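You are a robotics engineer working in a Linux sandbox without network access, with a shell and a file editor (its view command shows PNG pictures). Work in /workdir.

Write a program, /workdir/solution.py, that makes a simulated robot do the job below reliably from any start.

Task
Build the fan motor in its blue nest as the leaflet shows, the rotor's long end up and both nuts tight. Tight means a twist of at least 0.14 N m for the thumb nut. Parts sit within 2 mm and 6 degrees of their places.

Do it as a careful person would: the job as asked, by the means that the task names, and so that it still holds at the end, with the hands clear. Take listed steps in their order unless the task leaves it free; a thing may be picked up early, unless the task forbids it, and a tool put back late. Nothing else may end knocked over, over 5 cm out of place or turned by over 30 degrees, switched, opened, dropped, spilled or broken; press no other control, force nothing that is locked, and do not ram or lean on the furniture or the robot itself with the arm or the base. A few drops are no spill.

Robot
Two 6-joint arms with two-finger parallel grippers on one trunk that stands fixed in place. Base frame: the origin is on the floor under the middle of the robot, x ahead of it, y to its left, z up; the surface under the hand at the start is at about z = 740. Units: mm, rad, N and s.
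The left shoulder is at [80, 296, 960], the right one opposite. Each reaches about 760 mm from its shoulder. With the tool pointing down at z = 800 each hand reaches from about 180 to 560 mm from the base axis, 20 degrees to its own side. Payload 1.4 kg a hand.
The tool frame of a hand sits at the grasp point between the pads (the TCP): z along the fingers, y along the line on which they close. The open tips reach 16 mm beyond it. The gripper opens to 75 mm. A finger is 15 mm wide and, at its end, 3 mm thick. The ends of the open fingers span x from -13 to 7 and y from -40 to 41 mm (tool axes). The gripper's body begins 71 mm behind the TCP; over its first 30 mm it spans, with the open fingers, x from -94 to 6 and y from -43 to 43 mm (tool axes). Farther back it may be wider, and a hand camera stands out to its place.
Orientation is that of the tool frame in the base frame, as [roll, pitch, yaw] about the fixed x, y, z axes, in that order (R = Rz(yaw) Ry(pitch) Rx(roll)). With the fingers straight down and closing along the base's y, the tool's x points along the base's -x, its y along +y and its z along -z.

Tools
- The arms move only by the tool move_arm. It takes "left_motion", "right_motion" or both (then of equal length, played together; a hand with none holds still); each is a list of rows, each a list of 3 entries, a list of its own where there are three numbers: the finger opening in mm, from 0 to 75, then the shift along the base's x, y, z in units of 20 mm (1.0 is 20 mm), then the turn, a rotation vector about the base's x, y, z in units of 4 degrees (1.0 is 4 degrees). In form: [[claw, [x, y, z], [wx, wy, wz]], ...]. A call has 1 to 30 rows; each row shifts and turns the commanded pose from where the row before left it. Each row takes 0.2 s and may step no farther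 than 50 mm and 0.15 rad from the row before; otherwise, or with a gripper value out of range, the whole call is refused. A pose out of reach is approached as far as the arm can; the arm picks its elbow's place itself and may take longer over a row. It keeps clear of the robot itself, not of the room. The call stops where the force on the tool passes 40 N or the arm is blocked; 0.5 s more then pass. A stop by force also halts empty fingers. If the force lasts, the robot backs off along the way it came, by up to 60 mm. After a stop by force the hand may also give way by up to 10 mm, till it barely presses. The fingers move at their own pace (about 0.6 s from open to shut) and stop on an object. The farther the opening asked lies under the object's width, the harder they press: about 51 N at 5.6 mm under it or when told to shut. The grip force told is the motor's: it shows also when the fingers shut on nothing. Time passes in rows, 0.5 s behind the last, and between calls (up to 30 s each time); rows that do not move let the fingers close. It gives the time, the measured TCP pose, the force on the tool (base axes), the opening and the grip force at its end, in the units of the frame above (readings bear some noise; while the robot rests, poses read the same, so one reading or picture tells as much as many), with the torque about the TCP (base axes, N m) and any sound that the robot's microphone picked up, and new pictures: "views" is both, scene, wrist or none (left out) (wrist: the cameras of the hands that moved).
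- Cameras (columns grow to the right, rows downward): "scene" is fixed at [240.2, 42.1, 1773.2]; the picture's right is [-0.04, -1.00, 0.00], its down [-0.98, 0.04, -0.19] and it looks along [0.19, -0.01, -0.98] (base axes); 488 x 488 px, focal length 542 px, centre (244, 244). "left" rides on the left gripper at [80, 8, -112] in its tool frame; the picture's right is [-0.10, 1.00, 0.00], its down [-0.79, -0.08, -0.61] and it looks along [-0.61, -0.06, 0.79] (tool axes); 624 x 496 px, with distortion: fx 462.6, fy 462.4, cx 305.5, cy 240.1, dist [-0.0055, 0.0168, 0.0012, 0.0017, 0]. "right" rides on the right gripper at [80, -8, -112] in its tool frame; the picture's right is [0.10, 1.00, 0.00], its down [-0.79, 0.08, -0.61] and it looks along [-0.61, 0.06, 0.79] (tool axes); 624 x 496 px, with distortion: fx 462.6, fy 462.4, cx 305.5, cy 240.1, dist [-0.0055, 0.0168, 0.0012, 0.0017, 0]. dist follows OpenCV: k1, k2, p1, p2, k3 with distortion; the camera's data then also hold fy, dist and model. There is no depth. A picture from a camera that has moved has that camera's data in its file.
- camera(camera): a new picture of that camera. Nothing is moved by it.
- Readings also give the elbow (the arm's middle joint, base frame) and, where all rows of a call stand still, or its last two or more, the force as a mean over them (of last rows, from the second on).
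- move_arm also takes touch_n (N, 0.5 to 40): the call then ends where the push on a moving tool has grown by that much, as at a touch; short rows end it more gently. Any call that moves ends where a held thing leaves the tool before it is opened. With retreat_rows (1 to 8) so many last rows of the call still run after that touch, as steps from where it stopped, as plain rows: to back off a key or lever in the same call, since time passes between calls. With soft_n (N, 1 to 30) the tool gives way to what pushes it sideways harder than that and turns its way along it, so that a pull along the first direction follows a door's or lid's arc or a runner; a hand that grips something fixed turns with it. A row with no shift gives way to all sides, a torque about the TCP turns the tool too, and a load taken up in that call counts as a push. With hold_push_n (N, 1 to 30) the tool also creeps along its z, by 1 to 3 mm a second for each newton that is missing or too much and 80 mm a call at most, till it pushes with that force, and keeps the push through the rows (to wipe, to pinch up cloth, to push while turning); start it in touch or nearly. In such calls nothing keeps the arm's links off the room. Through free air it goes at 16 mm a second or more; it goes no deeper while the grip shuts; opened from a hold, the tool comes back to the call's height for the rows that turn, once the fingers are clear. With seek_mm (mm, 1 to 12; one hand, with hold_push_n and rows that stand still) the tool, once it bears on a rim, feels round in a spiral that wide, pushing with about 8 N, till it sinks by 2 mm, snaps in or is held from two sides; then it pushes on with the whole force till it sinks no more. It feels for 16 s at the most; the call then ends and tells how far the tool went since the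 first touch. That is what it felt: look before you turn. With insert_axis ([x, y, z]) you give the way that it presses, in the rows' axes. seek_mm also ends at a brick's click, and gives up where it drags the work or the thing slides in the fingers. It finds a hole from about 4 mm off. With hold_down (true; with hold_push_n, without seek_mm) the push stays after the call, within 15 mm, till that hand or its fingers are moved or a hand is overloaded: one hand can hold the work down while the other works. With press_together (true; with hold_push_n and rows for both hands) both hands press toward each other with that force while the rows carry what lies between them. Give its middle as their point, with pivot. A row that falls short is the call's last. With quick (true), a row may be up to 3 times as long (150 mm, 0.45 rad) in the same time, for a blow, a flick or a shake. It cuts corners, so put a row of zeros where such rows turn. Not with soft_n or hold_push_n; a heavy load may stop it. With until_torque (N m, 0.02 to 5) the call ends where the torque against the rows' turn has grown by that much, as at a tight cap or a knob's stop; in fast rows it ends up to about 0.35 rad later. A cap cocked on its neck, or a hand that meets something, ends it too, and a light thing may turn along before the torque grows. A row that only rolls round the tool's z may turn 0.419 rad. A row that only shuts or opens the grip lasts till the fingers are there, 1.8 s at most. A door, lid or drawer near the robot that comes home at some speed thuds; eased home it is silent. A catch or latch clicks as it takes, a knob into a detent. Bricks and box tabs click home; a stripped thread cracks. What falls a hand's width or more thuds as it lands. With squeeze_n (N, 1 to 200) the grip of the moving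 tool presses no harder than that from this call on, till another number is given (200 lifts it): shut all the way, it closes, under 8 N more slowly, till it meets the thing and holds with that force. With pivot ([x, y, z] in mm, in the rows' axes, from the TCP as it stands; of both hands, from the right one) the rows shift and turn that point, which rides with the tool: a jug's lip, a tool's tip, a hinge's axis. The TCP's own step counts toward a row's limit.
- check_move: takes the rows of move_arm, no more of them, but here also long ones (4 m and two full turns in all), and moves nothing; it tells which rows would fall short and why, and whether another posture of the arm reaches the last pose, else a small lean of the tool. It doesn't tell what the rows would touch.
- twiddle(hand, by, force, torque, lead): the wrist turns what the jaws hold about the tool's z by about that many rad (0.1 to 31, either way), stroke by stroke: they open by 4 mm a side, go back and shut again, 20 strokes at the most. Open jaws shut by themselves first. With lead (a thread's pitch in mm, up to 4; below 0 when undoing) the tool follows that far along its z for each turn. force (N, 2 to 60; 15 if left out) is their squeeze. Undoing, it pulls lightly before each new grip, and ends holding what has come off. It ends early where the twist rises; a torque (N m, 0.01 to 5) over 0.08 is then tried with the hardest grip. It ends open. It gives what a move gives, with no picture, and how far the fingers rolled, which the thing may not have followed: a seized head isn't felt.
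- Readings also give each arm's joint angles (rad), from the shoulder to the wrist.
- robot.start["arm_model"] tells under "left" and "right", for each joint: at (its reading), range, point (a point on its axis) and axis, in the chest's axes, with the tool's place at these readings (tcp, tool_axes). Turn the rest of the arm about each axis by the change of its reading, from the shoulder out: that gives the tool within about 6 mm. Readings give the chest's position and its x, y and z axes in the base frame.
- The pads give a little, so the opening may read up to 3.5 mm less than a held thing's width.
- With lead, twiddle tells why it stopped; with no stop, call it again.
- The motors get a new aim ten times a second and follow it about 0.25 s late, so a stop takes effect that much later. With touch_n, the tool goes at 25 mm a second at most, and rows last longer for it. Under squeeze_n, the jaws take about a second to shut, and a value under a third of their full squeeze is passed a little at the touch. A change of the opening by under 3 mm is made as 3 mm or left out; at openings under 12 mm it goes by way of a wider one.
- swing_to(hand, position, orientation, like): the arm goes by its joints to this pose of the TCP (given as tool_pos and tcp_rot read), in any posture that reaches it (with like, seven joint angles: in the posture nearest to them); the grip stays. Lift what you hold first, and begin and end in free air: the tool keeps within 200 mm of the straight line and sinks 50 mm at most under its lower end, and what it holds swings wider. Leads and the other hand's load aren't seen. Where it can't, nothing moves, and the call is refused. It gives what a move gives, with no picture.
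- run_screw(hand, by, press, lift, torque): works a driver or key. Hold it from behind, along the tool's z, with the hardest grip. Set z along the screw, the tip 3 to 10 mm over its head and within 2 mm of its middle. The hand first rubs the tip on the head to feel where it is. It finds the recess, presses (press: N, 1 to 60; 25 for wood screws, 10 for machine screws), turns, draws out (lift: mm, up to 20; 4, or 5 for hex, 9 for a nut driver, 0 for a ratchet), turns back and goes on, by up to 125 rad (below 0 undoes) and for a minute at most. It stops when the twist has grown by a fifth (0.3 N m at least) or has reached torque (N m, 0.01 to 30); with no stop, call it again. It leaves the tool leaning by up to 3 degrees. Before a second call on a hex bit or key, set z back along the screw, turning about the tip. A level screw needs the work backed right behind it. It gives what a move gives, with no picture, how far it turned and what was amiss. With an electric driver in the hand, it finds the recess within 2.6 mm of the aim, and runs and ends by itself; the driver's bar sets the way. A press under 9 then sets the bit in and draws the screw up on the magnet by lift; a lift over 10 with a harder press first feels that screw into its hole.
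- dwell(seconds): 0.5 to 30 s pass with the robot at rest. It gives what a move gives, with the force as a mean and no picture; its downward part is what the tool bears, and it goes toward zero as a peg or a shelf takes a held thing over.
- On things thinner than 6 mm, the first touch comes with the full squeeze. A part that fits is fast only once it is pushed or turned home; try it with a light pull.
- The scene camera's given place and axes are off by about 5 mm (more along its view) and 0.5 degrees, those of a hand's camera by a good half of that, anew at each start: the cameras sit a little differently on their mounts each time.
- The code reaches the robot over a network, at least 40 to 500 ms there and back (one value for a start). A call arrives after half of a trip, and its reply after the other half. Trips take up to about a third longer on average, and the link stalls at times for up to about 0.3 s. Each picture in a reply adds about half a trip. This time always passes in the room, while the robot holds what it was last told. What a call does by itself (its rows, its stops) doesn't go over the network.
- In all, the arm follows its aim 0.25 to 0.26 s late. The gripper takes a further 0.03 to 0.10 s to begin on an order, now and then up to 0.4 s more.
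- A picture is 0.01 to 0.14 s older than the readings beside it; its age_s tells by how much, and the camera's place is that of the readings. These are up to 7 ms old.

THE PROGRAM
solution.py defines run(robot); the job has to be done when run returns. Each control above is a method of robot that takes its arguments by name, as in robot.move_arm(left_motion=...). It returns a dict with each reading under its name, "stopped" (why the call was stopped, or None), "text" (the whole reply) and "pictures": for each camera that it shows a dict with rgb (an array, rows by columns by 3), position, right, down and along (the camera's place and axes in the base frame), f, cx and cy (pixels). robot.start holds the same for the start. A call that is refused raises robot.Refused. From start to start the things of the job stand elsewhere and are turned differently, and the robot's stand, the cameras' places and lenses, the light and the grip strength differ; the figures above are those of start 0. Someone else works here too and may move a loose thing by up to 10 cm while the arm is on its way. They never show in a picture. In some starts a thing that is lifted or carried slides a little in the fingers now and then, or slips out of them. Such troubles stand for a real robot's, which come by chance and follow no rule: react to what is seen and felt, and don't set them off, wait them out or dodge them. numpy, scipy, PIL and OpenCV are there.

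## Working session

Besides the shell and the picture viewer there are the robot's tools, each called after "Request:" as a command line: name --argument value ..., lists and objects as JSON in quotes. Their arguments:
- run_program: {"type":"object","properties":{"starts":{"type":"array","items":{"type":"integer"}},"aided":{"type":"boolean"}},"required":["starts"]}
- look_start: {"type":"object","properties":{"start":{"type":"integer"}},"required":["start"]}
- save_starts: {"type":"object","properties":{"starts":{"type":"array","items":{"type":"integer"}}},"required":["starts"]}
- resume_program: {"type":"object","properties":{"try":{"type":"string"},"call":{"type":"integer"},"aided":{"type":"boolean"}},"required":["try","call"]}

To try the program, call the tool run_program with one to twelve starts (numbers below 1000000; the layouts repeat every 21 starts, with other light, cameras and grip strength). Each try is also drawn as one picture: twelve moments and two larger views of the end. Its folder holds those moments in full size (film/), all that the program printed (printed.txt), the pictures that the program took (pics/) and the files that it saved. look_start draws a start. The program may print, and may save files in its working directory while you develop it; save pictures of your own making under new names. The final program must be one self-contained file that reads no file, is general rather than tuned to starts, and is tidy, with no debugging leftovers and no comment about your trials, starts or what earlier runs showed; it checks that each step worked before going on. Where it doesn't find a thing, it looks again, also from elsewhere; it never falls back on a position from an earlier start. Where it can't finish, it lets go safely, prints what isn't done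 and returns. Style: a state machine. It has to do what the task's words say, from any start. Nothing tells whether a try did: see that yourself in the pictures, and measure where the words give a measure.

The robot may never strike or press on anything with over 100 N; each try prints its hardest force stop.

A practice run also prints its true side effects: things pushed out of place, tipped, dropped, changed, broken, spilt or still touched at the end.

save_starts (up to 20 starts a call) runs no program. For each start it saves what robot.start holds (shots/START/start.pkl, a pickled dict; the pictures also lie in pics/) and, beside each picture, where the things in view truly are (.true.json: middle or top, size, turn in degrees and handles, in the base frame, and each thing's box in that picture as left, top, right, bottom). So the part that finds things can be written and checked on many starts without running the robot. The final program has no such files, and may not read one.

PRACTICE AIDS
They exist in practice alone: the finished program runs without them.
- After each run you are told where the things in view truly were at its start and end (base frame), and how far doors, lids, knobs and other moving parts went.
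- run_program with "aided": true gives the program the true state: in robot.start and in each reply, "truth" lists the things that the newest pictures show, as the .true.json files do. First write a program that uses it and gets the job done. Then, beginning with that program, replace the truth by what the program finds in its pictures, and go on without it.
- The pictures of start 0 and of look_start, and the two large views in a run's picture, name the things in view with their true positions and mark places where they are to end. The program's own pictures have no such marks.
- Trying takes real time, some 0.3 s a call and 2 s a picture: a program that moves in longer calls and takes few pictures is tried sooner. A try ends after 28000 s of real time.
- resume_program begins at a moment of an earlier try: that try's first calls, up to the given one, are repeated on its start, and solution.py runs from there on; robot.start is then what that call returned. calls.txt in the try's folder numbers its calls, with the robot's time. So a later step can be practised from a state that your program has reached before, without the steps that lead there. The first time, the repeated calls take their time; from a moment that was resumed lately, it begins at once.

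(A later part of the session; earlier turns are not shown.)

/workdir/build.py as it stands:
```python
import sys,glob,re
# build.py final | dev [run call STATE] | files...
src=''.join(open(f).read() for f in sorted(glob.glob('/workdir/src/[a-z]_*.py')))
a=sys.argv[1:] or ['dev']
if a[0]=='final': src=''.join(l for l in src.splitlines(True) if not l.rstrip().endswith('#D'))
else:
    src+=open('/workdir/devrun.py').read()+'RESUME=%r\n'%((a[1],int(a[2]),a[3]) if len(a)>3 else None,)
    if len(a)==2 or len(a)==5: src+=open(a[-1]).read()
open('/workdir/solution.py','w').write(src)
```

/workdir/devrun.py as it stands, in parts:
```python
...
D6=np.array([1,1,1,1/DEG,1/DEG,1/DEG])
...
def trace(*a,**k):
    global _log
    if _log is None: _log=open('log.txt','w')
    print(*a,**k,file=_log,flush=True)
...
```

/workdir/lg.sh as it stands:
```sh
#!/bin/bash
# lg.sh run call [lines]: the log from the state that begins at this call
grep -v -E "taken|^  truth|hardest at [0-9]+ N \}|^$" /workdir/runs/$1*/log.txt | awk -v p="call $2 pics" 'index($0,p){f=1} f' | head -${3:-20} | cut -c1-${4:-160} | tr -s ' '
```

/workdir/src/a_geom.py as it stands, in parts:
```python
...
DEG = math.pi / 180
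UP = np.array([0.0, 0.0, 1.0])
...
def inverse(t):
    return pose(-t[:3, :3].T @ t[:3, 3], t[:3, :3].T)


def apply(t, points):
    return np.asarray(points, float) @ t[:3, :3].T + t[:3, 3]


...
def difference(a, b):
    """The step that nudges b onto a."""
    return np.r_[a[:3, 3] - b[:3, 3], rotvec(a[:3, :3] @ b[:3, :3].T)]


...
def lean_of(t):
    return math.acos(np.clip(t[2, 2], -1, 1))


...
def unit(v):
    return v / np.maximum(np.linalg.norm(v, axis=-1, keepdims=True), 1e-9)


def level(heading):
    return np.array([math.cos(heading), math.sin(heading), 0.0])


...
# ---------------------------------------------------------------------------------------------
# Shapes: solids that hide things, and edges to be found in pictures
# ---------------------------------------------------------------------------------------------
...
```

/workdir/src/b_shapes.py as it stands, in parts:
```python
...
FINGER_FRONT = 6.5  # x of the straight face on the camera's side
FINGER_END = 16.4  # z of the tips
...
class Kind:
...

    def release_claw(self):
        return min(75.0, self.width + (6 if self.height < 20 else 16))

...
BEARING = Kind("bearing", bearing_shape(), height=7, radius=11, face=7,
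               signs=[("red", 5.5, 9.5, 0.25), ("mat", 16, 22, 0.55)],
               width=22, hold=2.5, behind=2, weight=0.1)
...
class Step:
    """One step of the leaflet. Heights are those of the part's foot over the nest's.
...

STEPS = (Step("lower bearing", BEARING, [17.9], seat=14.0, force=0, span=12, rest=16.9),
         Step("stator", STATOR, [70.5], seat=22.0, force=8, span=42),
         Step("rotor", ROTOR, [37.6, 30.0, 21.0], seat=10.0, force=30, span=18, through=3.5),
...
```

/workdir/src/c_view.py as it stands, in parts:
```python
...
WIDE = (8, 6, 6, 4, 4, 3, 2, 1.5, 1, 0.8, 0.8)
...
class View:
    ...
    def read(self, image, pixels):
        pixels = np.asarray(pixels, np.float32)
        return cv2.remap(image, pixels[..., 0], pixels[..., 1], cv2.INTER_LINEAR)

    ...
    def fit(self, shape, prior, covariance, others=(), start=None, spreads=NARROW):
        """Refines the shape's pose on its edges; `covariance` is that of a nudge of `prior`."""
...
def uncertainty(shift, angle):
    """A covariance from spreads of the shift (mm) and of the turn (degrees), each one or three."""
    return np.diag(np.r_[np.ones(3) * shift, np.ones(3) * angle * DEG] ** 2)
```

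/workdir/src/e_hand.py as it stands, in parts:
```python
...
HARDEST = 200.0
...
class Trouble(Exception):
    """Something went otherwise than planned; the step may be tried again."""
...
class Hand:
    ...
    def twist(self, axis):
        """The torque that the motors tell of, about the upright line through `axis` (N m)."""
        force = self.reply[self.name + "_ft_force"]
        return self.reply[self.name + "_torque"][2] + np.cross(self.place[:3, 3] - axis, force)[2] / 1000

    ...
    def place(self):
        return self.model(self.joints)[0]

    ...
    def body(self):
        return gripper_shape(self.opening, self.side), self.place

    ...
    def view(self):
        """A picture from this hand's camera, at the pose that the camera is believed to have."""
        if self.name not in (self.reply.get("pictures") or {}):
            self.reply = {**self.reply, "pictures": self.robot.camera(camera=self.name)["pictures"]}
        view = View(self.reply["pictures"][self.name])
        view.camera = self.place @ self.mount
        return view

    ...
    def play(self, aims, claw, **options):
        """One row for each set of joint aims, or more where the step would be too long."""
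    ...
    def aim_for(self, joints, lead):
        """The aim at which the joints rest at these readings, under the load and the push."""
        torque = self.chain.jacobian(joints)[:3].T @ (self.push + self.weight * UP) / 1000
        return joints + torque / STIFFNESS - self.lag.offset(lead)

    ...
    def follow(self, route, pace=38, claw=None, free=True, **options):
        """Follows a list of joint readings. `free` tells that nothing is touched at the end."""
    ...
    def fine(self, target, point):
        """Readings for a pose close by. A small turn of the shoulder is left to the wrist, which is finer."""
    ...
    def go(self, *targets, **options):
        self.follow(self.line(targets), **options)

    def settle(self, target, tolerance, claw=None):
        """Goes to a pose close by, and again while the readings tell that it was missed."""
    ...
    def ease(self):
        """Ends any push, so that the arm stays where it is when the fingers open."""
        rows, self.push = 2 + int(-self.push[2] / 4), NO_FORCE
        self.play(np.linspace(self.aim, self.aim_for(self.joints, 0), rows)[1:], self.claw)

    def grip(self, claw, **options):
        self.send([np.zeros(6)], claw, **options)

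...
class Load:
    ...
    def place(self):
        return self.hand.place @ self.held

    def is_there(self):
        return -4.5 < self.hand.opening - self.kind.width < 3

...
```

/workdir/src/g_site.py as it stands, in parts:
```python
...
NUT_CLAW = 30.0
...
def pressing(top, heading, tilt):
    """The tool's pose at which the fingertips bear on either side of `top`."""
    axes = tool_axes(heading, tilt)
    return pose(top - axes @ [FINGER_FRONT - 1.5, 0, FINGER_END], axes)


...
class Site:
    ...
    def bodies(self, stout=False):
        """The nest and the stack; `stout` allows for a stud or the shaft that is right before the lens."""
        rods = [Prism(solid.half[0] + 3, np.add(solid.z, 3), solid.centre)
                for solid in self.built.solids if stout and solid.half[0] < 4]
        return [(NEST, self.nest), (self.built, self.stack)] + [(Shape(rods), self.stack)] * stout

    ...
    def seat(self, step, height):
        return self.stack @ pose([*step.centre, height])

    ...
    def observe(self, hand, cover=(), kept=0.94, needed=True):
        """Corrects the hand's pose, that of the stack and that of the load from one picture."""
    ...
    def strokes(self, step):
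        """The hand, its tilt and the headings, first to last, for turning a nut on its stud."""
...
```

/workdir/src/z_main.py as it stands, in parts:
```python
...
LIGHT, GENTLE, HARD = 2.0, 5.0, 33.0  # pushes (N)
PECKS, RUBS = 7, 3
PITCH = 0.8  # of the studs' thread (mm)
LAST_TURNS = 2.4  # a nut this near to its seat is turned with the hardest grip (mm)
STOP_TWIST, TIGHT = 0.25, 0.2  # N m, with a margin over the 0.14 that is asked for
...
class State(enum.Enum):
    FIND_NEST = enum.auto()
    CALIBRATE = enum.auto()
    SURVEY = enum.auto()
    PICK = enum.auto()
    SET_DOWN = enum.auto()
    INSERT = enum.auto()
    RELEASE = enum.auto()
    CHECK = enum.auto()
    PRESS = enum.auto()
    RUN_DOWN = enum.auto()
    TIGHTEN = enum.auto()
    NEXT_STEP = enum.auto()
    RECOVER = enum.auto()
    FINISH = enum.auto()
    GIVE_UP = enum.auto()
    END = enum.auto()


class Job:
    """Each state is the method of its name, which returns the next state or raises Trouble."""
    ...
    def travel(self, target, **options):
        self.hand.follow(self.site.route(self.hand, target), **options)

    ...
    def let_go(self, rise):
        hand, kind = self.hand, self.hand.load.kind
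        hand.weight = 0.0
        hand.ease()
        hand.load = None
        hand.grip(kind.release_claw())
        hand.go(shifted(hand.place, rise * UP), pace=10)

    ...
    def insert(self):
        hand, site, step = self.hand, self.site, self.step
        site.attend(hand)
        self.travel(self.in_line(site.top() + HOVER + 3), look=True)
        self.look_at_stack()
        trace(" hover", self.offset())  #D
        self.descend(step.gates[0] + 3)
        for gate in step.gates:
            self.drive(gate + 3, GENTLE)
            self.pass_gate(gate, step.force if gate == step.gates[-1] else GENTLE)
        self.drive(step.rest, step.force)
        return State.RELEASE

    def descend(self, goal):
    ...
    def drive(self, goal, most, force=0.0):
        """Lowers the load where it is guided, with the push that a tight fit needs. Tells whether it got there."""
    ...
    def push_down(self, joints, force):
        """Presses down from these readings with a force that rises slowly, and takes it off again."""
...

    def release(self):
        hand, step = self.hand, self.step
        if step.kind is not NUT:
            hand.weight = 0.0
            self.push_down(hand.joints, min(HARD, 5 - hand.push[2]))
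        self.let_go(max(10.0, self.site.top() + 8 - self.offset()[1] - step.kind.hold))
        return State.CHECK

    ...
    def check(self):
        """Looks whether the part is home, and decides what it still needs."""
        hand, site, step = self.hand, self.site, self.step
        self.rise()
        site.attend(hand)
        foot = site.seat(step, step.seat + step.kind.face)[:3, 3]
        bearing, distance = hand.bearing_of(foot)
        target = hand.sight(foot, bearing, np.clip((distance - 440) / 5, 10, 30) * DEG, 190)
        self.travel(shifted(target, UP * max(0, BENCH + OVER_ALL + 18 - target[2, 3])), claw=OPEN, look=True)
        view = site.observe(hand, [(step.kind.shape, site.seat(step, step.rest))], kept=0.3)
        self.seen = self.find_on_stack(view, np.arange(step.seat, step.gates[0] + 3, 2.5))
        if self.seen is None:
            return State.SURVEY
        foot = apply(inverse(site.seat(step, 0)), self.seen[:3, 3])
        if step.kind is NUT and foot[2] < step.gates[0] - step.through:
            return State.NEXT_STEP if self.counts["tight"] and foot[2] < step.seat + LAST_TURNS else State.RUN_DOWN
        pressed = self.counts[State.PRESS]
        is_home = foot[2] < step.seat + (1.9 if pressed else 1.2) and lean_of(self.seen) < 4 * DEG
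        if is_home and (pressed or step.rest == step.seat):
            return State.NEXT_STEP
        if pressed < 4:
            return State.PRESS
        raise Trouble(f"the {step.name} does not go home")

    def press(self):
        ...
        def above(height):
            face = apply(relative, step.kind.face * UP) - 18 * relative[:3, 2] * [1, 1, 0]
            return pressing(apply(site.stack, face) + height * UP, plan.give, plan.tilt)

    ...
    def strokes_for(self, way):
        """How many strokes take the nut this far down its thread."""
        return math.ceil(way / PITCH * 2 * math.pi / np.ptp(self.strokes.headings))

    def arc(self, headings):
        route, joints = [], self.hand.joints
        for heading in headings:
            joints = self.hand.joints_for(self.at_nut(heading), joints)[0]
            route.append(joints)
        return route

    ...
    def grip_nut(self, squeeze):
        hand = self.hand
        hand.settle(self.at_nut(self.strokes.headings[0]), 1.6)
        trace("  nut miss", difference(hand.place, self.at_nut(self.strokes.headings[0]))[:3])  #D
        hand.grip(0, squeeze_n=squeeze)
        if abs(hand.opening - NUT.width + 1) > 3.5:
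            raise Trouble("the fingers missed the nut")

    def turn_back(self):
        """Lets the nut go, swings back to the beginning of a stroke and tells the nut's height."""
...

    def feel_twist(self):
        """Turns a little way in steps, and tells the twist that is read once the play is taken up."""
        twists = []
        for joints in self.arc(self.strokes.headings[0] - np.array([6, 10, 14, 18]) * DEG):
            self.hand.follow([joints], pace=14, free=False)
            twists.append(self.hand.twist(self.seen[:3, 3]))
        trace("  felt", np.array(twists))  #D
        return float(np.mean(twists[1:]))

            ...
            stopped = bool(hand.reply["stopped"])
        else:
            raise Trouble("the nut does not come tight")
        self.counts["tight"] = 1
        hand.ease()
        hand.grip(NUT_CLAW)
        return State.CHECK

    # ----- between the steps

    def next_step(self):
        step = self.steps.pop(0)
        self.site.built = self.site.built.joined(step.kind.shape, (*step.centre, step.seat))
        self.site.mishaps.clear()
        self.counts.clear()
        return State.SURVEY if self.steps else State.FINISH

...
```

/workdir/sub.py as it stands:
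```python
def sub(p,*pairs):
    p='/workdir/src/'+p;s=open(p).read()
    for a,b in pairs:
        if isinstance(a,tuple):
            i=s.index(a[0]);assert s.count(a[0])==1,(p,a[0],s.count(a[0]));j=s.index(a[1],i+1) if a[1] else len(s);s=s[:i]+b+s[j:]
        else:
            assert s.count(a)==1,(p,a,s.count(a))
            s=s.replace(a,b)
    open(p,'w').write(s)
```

```bash
cd /workdir && grep "== PRESS" runs/050_start99/log.txt | cut -c1-50; cat > x4.py <<'E'
def _press(self):
    import fcntl
    with open('/tmp/_ctr','a+') as f:
        fcntl.flock(f,fcntl.LOCK_EX);f.seek(0);k=len(f.read());f.write('x')
    inward=[3,6,1.5,4.5][k%4]
    hand, site, step, plan = self.hand, self.site, self.step, self.plan
    relative = inverse(site.stack) @ self.seen
    def above(height):
        return pressing(apply(site.stack@relative, step.kind.face * UP) + height * UP-inward*level(plan.give), plan.give, plan.tilt)
    def rep(tag):
        hand.reply={**hand.reply,'pictures':None}
        v=site.observe(hand, [(step.kind.shape, site.stack @ relative)])
        f=v.fit(BEARING.shape,site.seat(step,15.5),uncertainty([.5,.5,2],[8,8,1]),[hand.body(),*site.bodies()],spreads=WIDE)
        c=apply(hand.place,[FINGER_FRONT,0,FINGER_END])-site.stack[:3,3];u=level(plan.give)
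        print(tag,'corner along %.1f across %.1f z %.1f'%(c@u,c@np.cross(UP,u),c[2]),'bearing z %.1f lean out %.1f across %.1f'%(f.place[2,3]-site.stack[2,3],f.place[:3,2]@u/DEG,f.place[:3,2]@np.cross(UP,u)/DEG))
    print('inward',inward)
    self.travel(above(70), claw=step.span + 14)
    for height, claw in ((14, step.span + 14), (4, step.span)):
        hand.follow([hand.fine(above(height), site.stack[:3, 3])], pace=height, claw=claw, look=True)
        site.observe(hand, [(step.kind.shape, site.stack @ relative)])
    hand.settle(above(2), 1.3)
    joints = hand.fine(above(0), site.stack[:3, 3])
    hand.follow([joints], pace=1.5, free=False);rep(0)
    for F in (3,8,14,20,28):
        aims=[]
        for p in np.linspace(-hand.push[2],F,4)[1:]: hand.push=-p*UP;aims.append(hand.aim_for(joints,0))
        hand.play(aims,hand.claw);rep(F)
    hand.ease();hand.go(above(10), pace=5);rep('off')
    return State.END
Job.press=_press
E
rm -f /tmp/_ctr; python build.py dev 050_start99 40 PRESS x4.py
```

```text
== PRESS lower bearing call 40 pics 28 t 80.4 real
== PRESS lower bearing call 50 pics 31 t 99.8 real
== PRESS lower bearing call 61 pics 34 t 120.7 rea
== PRESS lower bearing call 77 pics 37 t 147.4 rea
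```

Request:
resume_program --try "050_start99" --call 40

```text
start 99: the program ran to its end; ended at 100 s after 19 calls; force stops 0; side effects: none; picture: runs/051_start99/film.png
truly, at the start (base frame, mm): ball bearing middle [304.0, -2.0, 743.0], turned 117.0 degrees; ball bearing middle [568.0, 275.0, 743.0], turned 108.0 degrees; wound stator middle [616.0, 204.0, 758.0], turned -43.0 degrees; rotor middle [626.0, 99.0, 786.0], turned 109.0 degrees; front motor bracket middle [375.0, -185.0, 752.0], turned 115.0 degrees; thumb nut middle [613.0, 33.0, 746.0], turned -58.0 degrees; thumb nut middle [471.0, -79.0, 746.0], turned 56.0 degrees; rear motor bracket middle [535.0, 90.0, 783.0], turned -90.0 degrees
truly, at the end (base frame, mm): ball bearing middle [304.0, -2.0, 743.0], turned 117.0 degrees; ball bearing middle [535.0, 90.0, 759.0], turned 61.0 degrees; wound stator middle [616.0, 204.0, 758.0], turned -43.0 degrees; rotor middle [626.0, 99.0, 786.0], turned 109.0 degrees; front motor bracket middle [375.0, -185.0, 752.0], turned 115.0 degrees; thumb nut middle [613.0, 33.0, 746.0], turned -58.0 degrees; thumb nut middle [471.0, -79.0, 746.0], turned 56.0 degrees; rear motor bracket middle [535.0, 90.0, 783.0], turned -90.0 degrees; motor leaflet middle [789.0, 98.0, 873.0], turned -94.0 degrees
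inward 3
0 corner along -3.4 across 0.6 z 25.6 bearing z 16.7 lean out 1.6 across -0.6
3 corner along -3.5 across 0.6 z 25.5 bearing z 16.6 lean out 1.4 across -0.5
8 corner along -3.5 across 0.6 z 25.3 bearing z 16.6 lean out 1.5 across -0.4
14 corner along -3.4 across 0.6 z 25.1 bearing z 16.5 lean out 2.4 across -0.1
20 corner along -3.0 across 0.6 z 24.6 bearing z 15.8 lean out 6.0 across 1.0
28 corner along -2.8 across 0.7 z 24.3 bearing z 15.1 lean out 9.2 across 0.9
off corner along -8.3 across -0.0 z 28.7 bearing z 15.4 lean out 8.8 across 1.6
```

Request:
resume_program --try "050_start99" --call 40

```text
start 99: the program ran to its end; ended at 100 s after 19 calls; force stops 0; side effects: none; picture: runs/052_start99/film.png
truly, at the start (base frame, mm): ball bearing middle [304.0, -2.0, 743.0], turned 117.0 degrees; ball bearing middle [568.0, 275.0, 743.0], turned 108.0 degrees; wound stator middle [616.0, 204.0, 758.0], turned -43.0 degrees; rotor middle [626.0, 99.0, 786.0], turned 109.0 degrees; front motor bracket middle [375.0, -185.0, 752.0], turned 115.0 degrees; thumb nut middle [613.0, 33.0, 746.0], turned -58.0 degrees; thumb nut middle [471.0, -79.0, 746.0], turned 56.0 degrees; rear motor bracket middle [535.0, 90.0, 783.0], turned -90.0 degrees
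truly, at the end (base frame, mm): ball bearing middle [304.0, -2.0, 743.0], turned 117.0 degrees; ball bearing middle [534.0, 90.0, 760.0], turned 61.0 degrees; wound stator middle [616.0, 204.0, 758.0], turned -43.0 degrees; rotor middle [626.0, 99.0, 786.0], turned 109.0 degrees; front motor bracket middle [375.0, -185.0, 752.0], turned 115.0 degrees; thumb nut middle [613.0, 33.0, 746.0], turned -58.0 degrees; thumb nut middle [471.0, -79.0, 746.0], turned 56.0 degrees; rear motor bracket middle [535.0, 90.0, 783.0], turned -90.0 degrees; motor leaflet middle [789.0, 98.0, 873.0], turned -94.0 degrees
inward 6
0 corner along -7.9 across 0.4 z 25.8 bearing z 16.9 lean out 0.1 across -0.4
3 corner along -7.9 across 0.4 z 25.6 bearing z 16.9 lean out 0.2 across -0.4
8 corner along -7.8 across 0.4 z 25.6 bearing z 16.8 lean out 0.3 across -0.3
14 corner along -7.8 across 0.4 z 25.4 bearing z 16.8 lean out 0.1 across -0.3
20 corner along -9.0 across 0.4 z 22.9 bearing z 16.9 lean out -14.0 across 3.1
28 corner along -9.0 across 0.3 z 22.9 bearing z 16.9 lean out -13.4 across 3.4
off corner along -10.5 across 0.5 z 31.1 bearing z 16.8 lean out -14.7 across -0.9
```

```bash
cd /workdir && python - <<'E'
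s=open('x4.py').read()
s=s.replace("inward=[3,6,1.5,4.5][k%4]","inward,span=[(8,3),(2,12),(5,10)][k%3]").replace("(4, step.span))","(4, span))")
a=s.index("    for F in (3,8");b=s.index("    hand.ease()")
s=s[:a]+"""    u=level(plan.give);w=np.cross(UP,u)
    for F in ((10,0,0),(20,0,0),(33,0,0),(28,8,0),(28,-8,0),(28,0,6),(28,0,-6),(28,0,0)):
        aims=[]
        for p in np.linspace(hand.push,-F[0]*UP+F[1]*u+F[2]*w,6)[1:]: hand.push=p;aims.append(hand.aim_for(joints,0))
        hand.play(aims,hand.claw);rep(str(F)+str(hand.reply[hand.name+'_ft_force']))
"""+s[b:]
open('x4.py','w').write(s)
E
rm -f /tmp/_ctr; python build.py dev 050_start99 50 PRESS x4.py
```

```text
(no output)
```

Request:
resume_program --try "050_start99" --call 50

```text
start 99: the program ran to its end; ended at 1272 s after 607 calls; force stops 0; side effects: none; picture: runs/053_start99/film.png
truly, at the start (base frame, mm): ball bearing middle [304.0, -2.0, 743.0], turned 117.0 degrees; ball bearing middle [568.0, 275.0, 743.0], turned 108.0 degrees; wound stator middle [616.0, 204.0, 758.0], turned -43.0 degrees; rotor middle [626.0, 99.0, 786.0], turned 109.0 degrees; front motor bracket middle [375.0, -185.0, 752.0], turned 115.0 degrees; thumb nut middle [613.0, 33.0, 746.0], turned -58.0 degrees; thumb nut middle [471.0, -79.0, 746.0], turned 56.0 degrees; rear motor bracket middle [535.0, 90.0, 783.0], turned -90.0 degrees
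truly, at the end (base frame, mm): wound stator middle [536.0, 89.0, 780.0], turned -1.0 degrees; rotor middle [535.0, 89.0, 796.0], turned 96.0 degrees; front motor bracket middle [535.0, 89.0, 802.0], turned 179.0 degrees; thumb nut middle [512.0, 114.0, 816.0], turned -74.0 degrees; thumb nut middle [558.0, 66.0, 816.0], turned 13.0 degrees
inward 8
0 corner along -7.1 across 1.6 z 25.8 bearing z 15.4 lean out 9.8 across 0.6
(10, 0, 0)[3.3, -1.0, 10.1] corner along -7.1 across 1.6 z 25.7 bearing z 15.4 lean out 9.6 across 0.5
(20, 0, 0)[2.1, -1.5, 19.4] corner along -7.2 across 1.6 z 25.5 bearing z 15.4 lean out 9.4 across 0.4
(33, 0, 0)[1.5, -0.6, 29.4] corner along -7.1 across 1.6 z 25.3 bearing z 15.4 lean out 9.1 across 0.1
(28, 8, 0)[-4.9, 4.4, 27.0] corner along -7.1 across 1.6 z 25.3 bearing z 15.4 lean out 8.7 across 0.1
(28, -8, 0)[6.1, -4.8, 23.9] corner along -7.1 across 1.6 z 25.2 bearing z 15.4 lean out 8.5 across 0.2
(28, 0, 6)[-1.0, -5.4, 26.7] corner along -7.1 across 1.6 z 25.2 bearing z 15.7 lean out 7.6 across 0.6
(28, 0, -6)[11.2, 1.8, 0.4] corner along -11.3 across -23.7 z 22.2 bearing z 14.0 lean out -0.0 across 0.4
(28, 0, 0)[-1.2, -0.3, 1.1] corner along -11.4 across -23.2 z 22.1 bearing z 14.0 lean out 0.2 across 0.5
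The motor is built and both nuts are tight.
```

Request:
resume_program --try "050_start99" --call 50

```text
start 99: the program ran to its end; ended at 128 s after 26 calls; force stops 0; side effects: none; picture: runs/054_start99/film.png
truly, at the start (base frame, mm): ball bearing middle [304.0, -2.0, 743.0], turned 117.0 degrees; ball bearing middle [568.0, 275.0, 743.0], turned 108.0 degrees; wound stator middle [616.0, 204.0, 758.0], turned -43.0 degrees; rotor middle [626.0, 99.0, 786.0], turned 109.0 degrees; front motor bracket middle [375.0, -185.0, 752.0], turned 115.0 degrees; thumb nut middle [613.0, 33.0, 746.0], turned -58.0 degrees; thumb nut middle [471.0, -79.0, 746.0], turned 56.0 degrees; rear motor bracket middle [535.0, 90.0, 783.0], turned -90.0 degrees
truly, at the end (base frame, mm): ball bearing middle [304.0, -2.0, 743.0], turned 117.0 degrees; ball bearing middle [534.0, 90.0, 759.0], turned 61.0 degrees; wound stator middle [616.0, 204.0, 758.0], turned -43.0 degrees; rotor middle [626.0, 99.0, 786.0], turned 109.0 degrees; front motor bracket middle [375.0, -185.0, 752.0], turned 115.0 degrees; thumb nut middle [613.0, 33.0, 746.0], turned -58.0 degrees; thumb nut middle [471.0, -79.0, 746.0], turned 56.0 degrees; rear motor bracket middle [535.0, 90.0, 783.0], turned -90.0 degrees; motor leaflet middle [789.0, 98.0, 873.0], turned -94.0 degrees
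inward 2
0 corner along -2.0 across 0.7 z 24.8 bearing z 15.2 lean out 10.4 across -0.0
(10, 0, 0)[-3.6, 0.0, 10.0] corner along -2.0 across 0.7 z 24.6 bearing z 15.3 lean out 10.4 across 0.2
(20, 0, 0)[3.1, -1.6, 18.1] corner along -2.1 across 0.7 z 24.5 bearing z 15.2 lean out 10.2 across 0.3
(33, 0, 0)[-4.2, 2.1, 28.0] corner along -2.0 across 0.7 z 24.4 bearing z 15.2 lean out 10.3 across 0.1
(28, 8, 0)[-5.7, 3.2, 25.7] corner along -2.0 across 0.6 z 24.4 bearing z 15.3 lean out 10.0 across 0.1
(28, -8, 0)[2.2, -5.6, 24.5] corner along -2.1 across 0.6 z 24.5 bearing z 15.3 lean out 10.0 across 0.0
(28, 0, 6)[-4.1, -3.6, 25.3] corner along -2.1 across 0.6 z 24.4 bearing z 15.3 lean out 10.0 across -0.0
(28, 0, -6)[6.5, -0.1, 25.8] corner along -2.1 across 0.6 z 24.5 bearing z 15.3 lean out 9.9 across 0.1
(28, 0, 0)[0.6, -1.2, 25.9] corner along -2.0 across 0.6 z 24.4 bearing z 15.2 lean out 10.0 across -0.2
off corner along -5.6 across 0.4 z 29.1 bearing z 15.2 lean out 10.1 across -0.1
```

```bash
cd /workdir && cat > x5.py <<'E'
def _release(self):
    hand, site, step, plan = self.hand, self.site, self.step, self.plan
    def rep(tag):
        hand.reply={**hand.reply,'pictures':None}
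        try: site.observe(hand)
        except Trouble as t: print(t)
        f=hand.view().fit(BEARING.shape,site.seat(step,15.5),uncertainty([.5,.5,2],[8,8,1]),[hand.body(),*site.bodies()],spreads=WIDE)
        c=apply(hand.place,[FINGER_FRONT,0,FINGER_END])-site.stack[:3,3];u=level(plan.give)
        print(tag,'corner along %.1f across %.1f z %.1f'%(c@u,c@np.cross(UP,u),c[2]),'bearing z %.1f lean out %.1f across %.1f'%(f.place[2,3]-site.stack[2,3],f.place[:3,2]@u/DEG,f.place[:3,2]@np.cross(UP,u)/DEG),hand.opening)
    joints=hand.joints;rep(0)
    for F in (3,8,14,20,28):
        aims=[]
        for p in np.linspace(-hand.push[2],F,4)[1:]: hand.push=-p*UP;aims.append(hand.aim_for(joints,0))
        try: hand.play(aims,hand.claw)
        except Trouble as t: print(t)
        rep(F)
    self.let_go(10);rep('off')
    return State.END
Job.release=_release
E
python build.py dev 050_start99 34 RELEASE x5.py
```

```text
(no output)
```

Request:
resume_program --try "050_start99" --call 34

```text
start 99: the program ran to its end; ended at 84 s after 15 calls; force stops 0; side effects: none; picture: runs/055_start99/film.png
truly, at the start (base frame, mm): ball bearing middle [304.0, -2.0, 743.0], turned 117.0 degrees; ball bearing middle [568.0, 275.0, 743.0], turned 108.0 degrees; wound stator middle [616.0, 204.0, 758.0], turned -43.0 degrees; rotor middle [626.0, 99.0, 786.0], turned 109.0 degrees; front motor bracket middle [375.0, -185.0, 752.0], turned 115.0 degrees; thumb nut middle [613.0, 33.0, 746.0], turned -58.0 degrees; thumb nut middle [471.0, -79.0, 746.0], turned 56.0 degrees; rear motor bracket middle [535.0, 90.0, 783.0], turned -90.0 degrees
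truly, at the end (base frame, mm): ball bearing middle [304.0, -2.0, 743.0], turned 117.0 degrees; ball bearing middle [535.0, 91.0, 760.0], turned 62.0 degrees; wound stator middle [616.0, 204.0, 758.0], turned -43.0 degrees; rotor middle [626.0, 99.0, 786.0], turned 109.0 degrees; front motor bracket middle [375.0, -185.0, 752.0], turned 115.0 degrees; thumb nut middle [613.0, 33.0, 746.0], turned -58.0 degrees; thumb nut middle [471.0, -79.0, 746.0], turned 56.0 degrees; rear motor bracket middle [535.0, 90.0, 783.0], turned -90.0 degrees; motor leaflet middle [789.0, 98.0, 873.0], turned -94.0 degrees
0 corner along -2.4 across 0.3 z 20.2 bearing z 17.2 lean out -0.5 across 0.0 20.2
3 corner along -2.5 across 0.3 z 20.3 bearing z 17.2 lean out -0.5 across 0.3 20.2
8 corner along -2.4 across 0.2 z 20.2 bearing z 17.1 lean out -0.5 across -0.1 20.2
14 corner along -2.3 across 0.1 z 19.8 bearing z 16.8 lean out -0.4 across -0.6 20.2
20 corner along -2.4 across 0.1 z 19.6 bearing z 16.6 lean out -0.4 across -0.9 20.2
28 corner along -2.4 across 0.1 z 19.5 bearing z 16.5 lean out -0.5 across -0.7 20.2
off corner along -4.5 across -0.5 z 26.3 bearing z 16.3 lean out -0.3 across -0.5 28.2
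```

```bash
cd /workdir && python - <<'E'
from sub import sub
sub('z_main.py',
('    RELEASE = enum.auto()\n','    REGRIP = enum.auto()\n    RELEASE = enum.auto()\n'),
('''        self.drive(step.rest, step.force)
        return State.RELEASE
''','''        self.drive(step.rest, step.force)
        return State.REGRIP if step is LOWER_BEARING else State.RELEASE
'''),
('''    def release(self):
''','''    def regrip(self):
        """Takes the bearing anew by its upper edge, so that the fingers keep it square as they push it in."""
        hand, site, step, plan = self.hand, self.site, self.step, self.plan

        def grasp():
            return BEARING.grasp(site.seat(step, step.rest + 2.2)[:3, 3], plan.give, plan.tilt)

        self.push_down(hand.joints, 2 * GENTLE)
        self.let_go(2)
        for _ in range(4):
            site.observe(hand, [(BEARING.shape, site.seat(step, step.rest))])
            trace(" regrip", difference(hand.place, grasp()) * D6)  #D
            if np.abs(difference(hand.place, grasp())[:3] / [1.3, 1.3, 0.7]).max() < 1:
                break
            hand.settle(grasp(), 0.6)
        hand.grip(0)
        trace(" regripped", hand.opening)  #D
        if BEARING.is_held(hand.opening):
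            self.push_down(hand.joints, HARD - 3)
        hand.grip(BEARING.release_claw())
        return State.CHECK

    def release(self):
'''),
(('    def feel_twist(self):','    # ----- between the steps'),'''    def feel_twists(self):
        """Turns a little way in steps, and yields the twists that are read once the play is taken up."""
        for angle in range(5, 38, 4):
            self.hand.follow(self.arc([self.strokes.headings[0] - angle * DEG]), pace=14, free=False)
            if angle > 5:
                trace(" felt [%.2f]" % self.hand.twist(self.seen[:3, 3]))  #D
                yield self.hand.twist(self.seen[:3, 3])

    def tighten(self):
        """Turns on until the twist has stopped the hand twice, and measures it against that of the empty hand."""
        hand, idle, stops = self.hand, np.mean(list(self.feel_twists())), 0
        for _ in range(self.strokes_for(LAST_TURNS + 2) + 6):
            self.turn_back()
            self.grip_nut(HARDEST)
            if stops < 2:
                hand.follow(self.arc(self.strokes.headings[1:]), pace=28, free=False, until_torque=STOP_TWIST)
                stops = stops + 1 if hand.reply["stopped"] else 0
            elif any(twist - idle > TIGHT for twist in self.feel_twists()):
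                break
            else:
                stops = 1
        else:
            raise Trouble("the nut does not come tight")
        self.counts["tight"] = 1
        hand.ease()
        hand.grip(NUT_CLAW)
        return State.CHECK

'''))
sub('b_shapes.py',
('''    def release_claw(self):''','''    def is_held(self, opening):
        return -4.5 < opening - self.width < 3

    def release_claw(self):'''),
('''STEPS = (Step("lower bearing", BEARING, [17.9], seat=14.0, force=0, span=12, rest=16.9),
''','''LOWER_BEARING = Step("lower bearing", BEARING, [17.9], seat=14.0, force=0, span=12, rest=16.9)
STEPS = (LOWER_BEARING,
'''))
sub('e_hand.py',('return -4.5 < self.hand.opening - self.kind.width < 3','return self.kind.is_held(self.hand.opening)'))
E
cat > x5.py <<'E'
Job.next_step=lambda job: State.END
E
grep -m1 "== RELEASE lower" runs/050*/log.txt | cut -c1-70; cat >> x5.py <<'E'
_rel=Job.release
Job.release=lambda job: State.REGRIP if not job.counts[State.REGRIP] else _rel(job)
E
python build.py dev 050_start99 34 RELEASE x5.py
```

```text
runs/050_start102/log.txt:== RELEASE lower bearing call 38 pics 27 t 7
runs/050_start103/log.txt:== RELEASE lower bearing call 33 pics 27 t 7
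runs/050_start105/log.txt:== RELEASE lower bearing call 33 pics 27 t 8
runs/050_start107/log.txt:== RELEASE lower bearing call 47 pics 37 t 1
runs/050_start110/log.txt:== RELEASE lower bearing call 34 pics 28 t 7
runs/050_start111/log.txt:== RELEASE lower bearing call 56 pics 43 t 1
runs/050_start93/log.txt:== RELEASE lower bearing call 39 pics 30 t 84
runs/050_start99/log.txt:== RELEASE lower bearing call 34 pics 27 t 70
```

Request:
resume_program --try "050_start99" --call 34

```text
start 99: the program ran to its end; ended at 117 s after 29 calls; force stops 0; side effects: none; picture: runs/056_start99/film.png
truly, at the start (base frame, mm): ball bearing middle [304.0, -2.0, 743.0], turned 117.0 degrees; ball bearing middle [568.0, 275.0, 743.0], turned 108.0 degrees; wound stator middle [616.0, 204.0, 758.0], turned -43.0 degrees; rotor middle [626.0, 99.0, 786.0], turned 109.0 degrees; front motor bracket middle [375.0, -185.0, 752.0], turned 115.0 degrees; thumb nut middle [613.0, 33.0, 746.0], turned -58.0 degrees; thumb nut middle [471.0, -79.0, 746.0], turned 56.0 degrees; rear motor bracket middle [535.0, 90.0, 783.0], turned -90.0 degrees
truly, at the end (base frame, mm): ball bearing middle [304.0, -2.0, 743.0], turned 117.0 degrees; ball bearing middle [535.0, 91.0, 757.0], turned 62.0 degrees; wound stator middle [616.0, 204.0, 758.0], turned -43.0 degrees; rotor middle [626.0, 99.0, 786.0], turned 109.0 degrees; front motor bracket middle [375.0, -185.0, 752.0], turned 115.0 degrees; thumb nut middle [613.0, 33.0, 746.0], turned -58.0 degrees; thumb nut middle [471.0, -79.0, 746.0], turned 56.0 degrees; rear motor bracket middle [535.0, 90.0, 783.0], turned -90.0 degrees; motor leaflet middle [789.0, 98.0, 873.0], turned -94.0 degrees
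```

```bash
cd /workdir && ./lg.sh 056 34 30
```

```text
== RELEASE lower bearing call 34 pics 0 t 0 real 0
== REGRIP lower bearing call 34 pics 0 t 0 real 0
 pushed 10.0 [-3.6, 0.7, 8.4]
(!)[0.94/307][0.84/211] regrip [-2.09 1.53 -1.35 -0.55 0.94 -0.09]
[0.95/297][0.81/227] regrip [ 1.07 1.04 0.47 -0.61 0.08 0.1 ]
 regripped 20.2
 pushed 30.0 [3.1, -2.2, 26.5]
== CHECK lower bearing call 51 pics 2 t 93.8 real 19
[0.96/255][0.84/238] on stack 0.9 130 [-0.12 0.36 14.94 -0.09 0.93 -0. ]
== PRESS lower bearing call 53 pics 3 t 97.9 real 21
[0.96/297][0.82/244] press [-1.45 0.62 12.82 -0.2 0.03 -0.07]
[0.95/306][0.85/226] press [-1.13 1.35 3.46 0.18 0.16 0.12]
 press [ 0.43 -0.53 2.31 -0.29 0.13 -0.15]
 pushed 28 [1.4, -0.3, 25.0]
== CHECK lower bearing call 62 pics 5 t 115.0 real 34
[0.99/225][0.83/223] on stack 0.9 135 [ 0.18 0.25 13.88 -0.48 0.04 -0. ]
== NEXT_STEP lower bearing call 63 pics 6 t 117.1 real 35
```

```bash
cd /workdir && python - <<'E'
from sub import sub
sub('z_main.py',
('''            face = apply(relative, step.kind.face * UP) - 18 * relative[:3, 2] * [1, 1, 0]
''',''),
('''        relative = inverse(site.stack) @ self.seen

''','''        relative = inverse(site.stack) @ self.seen
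        face, span = apply(relative, step.kind.face * UP), step.span
        if step is LOWER_BEARING and lean_of(relative) > COCKED:
            face, span = face - 8.5 * unit(relative[:3, 2] * [1, 1, 0]), 4

'''),
('(4, step.span)):','(4, span)):'),
('and lean_of(self.seen) < 4 * DEG','and (lean_of(self.seen) < COCKED or pressed > 3)'),
('PECKS, RUBS =','COCKED = 4 * DEG\nPECKS, RUBS ='))
E
python sm.py 050_start93 | cut -c700-1600; ./lg.sh 050_start93 55 8;  ./lg.sh 050_start93 105 48 220 | grep -v "== \(CHECK\|SURVEY\|REC\)\|on stack"; grep truth runs/050_start93/log.txt | grep -o "('wound[^)]*)\|('front[^)]*)" | sed 's/\.0//g' | tr '\n' ' '; ./lg.sh 050_start110 56 8
```

```text
ing left the tool; >> reco@273+2 | first nut run_@327+88 tigh@415+122 | second nut set_@555+7 run_@584+64 tigh@648+118<<the nut does not come tight>> reco@766+2 run_@770+8 tigh@778+75 || FINISH t 1723.4 real 2468
== NEXT_STEP lower bearing call 55 pics 34 t 115.6 real 91
== SURVEY stator call 55 pics 34 t 115.6 real 91
 chart [('front bracket', 363.0, 163.0), ('rotor', 458.0, 53.0), ('bearing', 473.0, 108.0), ('thumb nut', 577.0, 292.0), ('thumb nut', 640.0, -101.0), ('stator
 plan right 61.0 [655.12 46.95 740.01] [54. 37.06 41.2 ] [380. -20. 740.]
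== PICK stator call 61 pics 39 t 129.7 real 103
 see 0.72 [-5.48 -1.42 0.63 -0.2 0.09 0.29] miss [-12.66 -13.56 52.73 0.2 -0.43 -0.35]
 see 0.57 [-0.44 -0.23 0.22 -0.09 0.03 -0.03] miss [-1.62 -1.69 27.62 0.05 -0.2 0.1 ]
TROUBLE PICK the stator is no longer where it was
== PICK stator call 105 pics 71 t 241.7 real 174
 see 0.8 [ 4.38 3.82 0.41 -0.09 0.07 0.51] miss [-14.91 -15.04 50.97 0.1 -0.22 -0.3 ]
 see 0.67 [-0.24 -0.73 -0.2 -0.06 0.05 -0.07] miss [-3.1 -3.27 24.02 -0.04 0.19 -0.14]
 see 0.6 [-0.06 -0.08 0.07 -0.01 -0.05 -0.01] miss [ 2.2 0.5 5.57 0.23 -0.43 -0.03]
 see 0.53 [ 0.73 -0.47 1.34 -0.03 -0.06 -0.05] miss [ 0.11 -0.53 1.09 0.13 0.33 0.01]
 closed 57.7 [10.04 -0.37 28.14]
TROUBLE PICK the stator does not sit well in the fingers
== SET_DOWN stator call 115 pics 76 t 260.2 real 187
 slid [ 2.93 -0.08 2.14 -0.02 5.76 0.12][h0.59]
 chart [('front bracket', 363.0, 163.0), ('stator', 440.0, -81.0), ('rotor', 458.0, 54.0), ('bearing', 473.0, 109.0), ('thumb nut', 577.0, 292.0), ('thumb nut', 640.0, -101.0)]
 plan left 9.0 [439.51 -81.32 740.01] [ 26. -59.51 -2.83] None
== PICK stator call 128 pics 82 t 289.1 real 209
 see 0.9 [ 0.71 -2.66 3.97 -0.41 0.06 -0.54] miss [-9.85 17.76 51.46 -0.15 -0.37 0.28]
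 see 0.89 [-0.88 -0.56 0.55 0.05 0.04 -0.02] miss [-0.49 3.71 25.98 -0.03 -0.17 0.27]
(!) see 0.91 [ 1.13 1.21 0.1 0.03 0.05 -0.01] miss [0.55 2.09 3.9 0.23 0.17 0.14]
 see 0.87 [ 0.53 -0.03 1.01 -0.06 -0.07 0.04] miss [-0. 0.18 0.58 0.2 0.25 0.03]
 closed 57.7 [ 5.58 0.04 28.96]
[h0.87] at [ 5.33 0.04 28.71]
== INSERT stator call 138 pics 87 t 306.7 real 220
 { 139 stopped in row 4 (left hand): the held thing left the tool; the commanded pose is now the measured one }
TROUBLE INSERT stopped in row 4 (left hand): the held thing left the tool; the commanded pose is now the measured one
 chart [('front bracket', 364.0, 163.0), ('rotor', 457.0, 53.0), ('bearing', 473.0, 108.0), ('thumb nut', 577.0, 291.0), ('thumb nut', 639.0, -102.0), ('stator', 432.0, -74.0)]
 plan right 15.4 [432.31 -73.8 740. ] [18. 27.72 46.86] [360. 20. 740.]
== PICK stator call 148 pics 94 t 328.1 real 236
 see 0.92 [-0.74 0.53 0.69 -0.16 0.14 -0.28] miss [-11.5 -7.38 49.54 0.57 -1.63 -0.25]
 see 0.93 [ 0.16 0.86 0.72 -0.11 0.07 0.08] miss [-2.68 -1.67 27.42 0.09 -0.18 -0.09]
 see 0.89 [ 0.29 -1. -0.4 0.03 0.07 -0.02] miss [ 4.16 1.52 5.15 0.51 -0.91 -0.09]
 see 0.89 [ 0.53 0.17 0.49 -0. -0.04 -0.05] miss [ 0.32 0.49 0.14 -0.1 -0.07 0.02]
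 closed 57.7 [ 4.11 -0.23 28.53]
[h0.91] at [ 3.97 -0.09 28.43]
== SET_DOWN stator call 156 pics 99 t 342.8 real 246
[h0.91]
 chart [('thumb nut', 641.0, -102.0), ('rotor', 458.0, 54.0), ('bearing', 473.0, 109.0), ('thumb nut', 577.0, 292.0), ('stator', 359.0, 20.0), ('front bracket', 365.0, 162.0)]
 plan left 2.9 [358.82 20.48 740.01] [ 18. -43.1 -2.83] None
== PICK stator call 170 pics 105 t 372.5 real 268
 see 0.9 [ 0.37 0.66 0.21 0.13 0.12 -0. ] miss [-13.59 12.4 48.57 -0.13 0.21 0.35]
 see 0.93 [0.38 0.36 0.28 0.05 0.07 0. ] miss [-3.38 1.81 26.63 0.08 0.27 0.05]
 see 0.89 [-0.02 0.18 -0.05 -0.01 0.04 -0.01] miss [-1.23 -1. 3.96 0.02 0.27 0.07]
 see 0.9 [ 0.09 0. 0.05 0. 0. -0. ] miss [-1.31 -0.52 -0.47 -0.06 -0.06 0.12]
 closed 57.7 [ 3.48 0.66 28.43]
[h0.90] at [ 3.44 -0.02 28.51]
('wound sta', 662, 44, 0, 0) ('front mot', 371, 148, 0, 0) ('wound sta', 662, 44, 0, 0) ('front mot', 371, 148, 0, 0) ('wound sta', 662, 44, 0, 0) ('front mot', 371, 148, 0, 0) ('wound sta', 662, 44, 0, 0) ('front mot', 371, 148, 0, 0) ('wound sta', 662, 44, 0, 0) ('front mot', 371, 148, 0, 0) ('wound sta', 654, 40, 0, 3) ('front mot', 371, 148, 0, 0) ('wound sta', 451, -85, 0, 0) ('front mot', 371, 148, 0, 0) ('wound sta', 534, 189, 22, 0) ('front mot', 371, 148, 0, 0) ('wound sta', 534, 189, 22, 0) ('front mot', 371, 148, 0, 0) ('wound sta', 534, 189, 22, 0) ('front mot', 371, 148, 0, 0) ('wound sta', 534, 189, 22, 0) ('front mot', 398, 143, 0, 0) ('wound sta', 534, 189, 22, 0) ('front mot', 534, 190, 50, 0) ('wound sta', 535, 189, 22, 0) ('front mot', 535, 189, 50, 0) ('wound sta', 535, 190, 22, 0) ('front mot', 535, 190, 50, 0) ('wound sta', 535, 189, 22, 0) ('front mot', 535, 190, 50, 0) ('wound sta', 535, 189, 22, 0) ('front mot', 535, 190, 50, 0) == PICK stator call 56 pics 37 t 115.6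 real 93
 see 0.87 [-1.11 0.16 -0.19 -0.07 0.25 -0.07] miss [-18.84 0.9 46.67 0.06 -0.03 -0.03]
 see 0.88 [ 0.27 -0.39 -0.15 -0.05 0.17 -0.07] miss [-3.64 0.2 25.97 0.08 -0.07 0.01]
 see 0.86 [ 0.07 0.04 0.1 -0.06 0.02 -0.03] miss [-0.89 -1.48 3.79 -0.04 -0.13 -0.17]
 see 0.88 [ 0.43 -0.72 0.3 -0.04 -0.06 -0.07] miss [-0.3 -0.68 -0.48 -0.07 0.04 -0.11]
 closed 57.8 [ 5.94 -0.8 28.27]
TROUBLE PICK the stator is not in the fingers
== RECOVER stator call 63 pics 42 t 128.6 real 101
```

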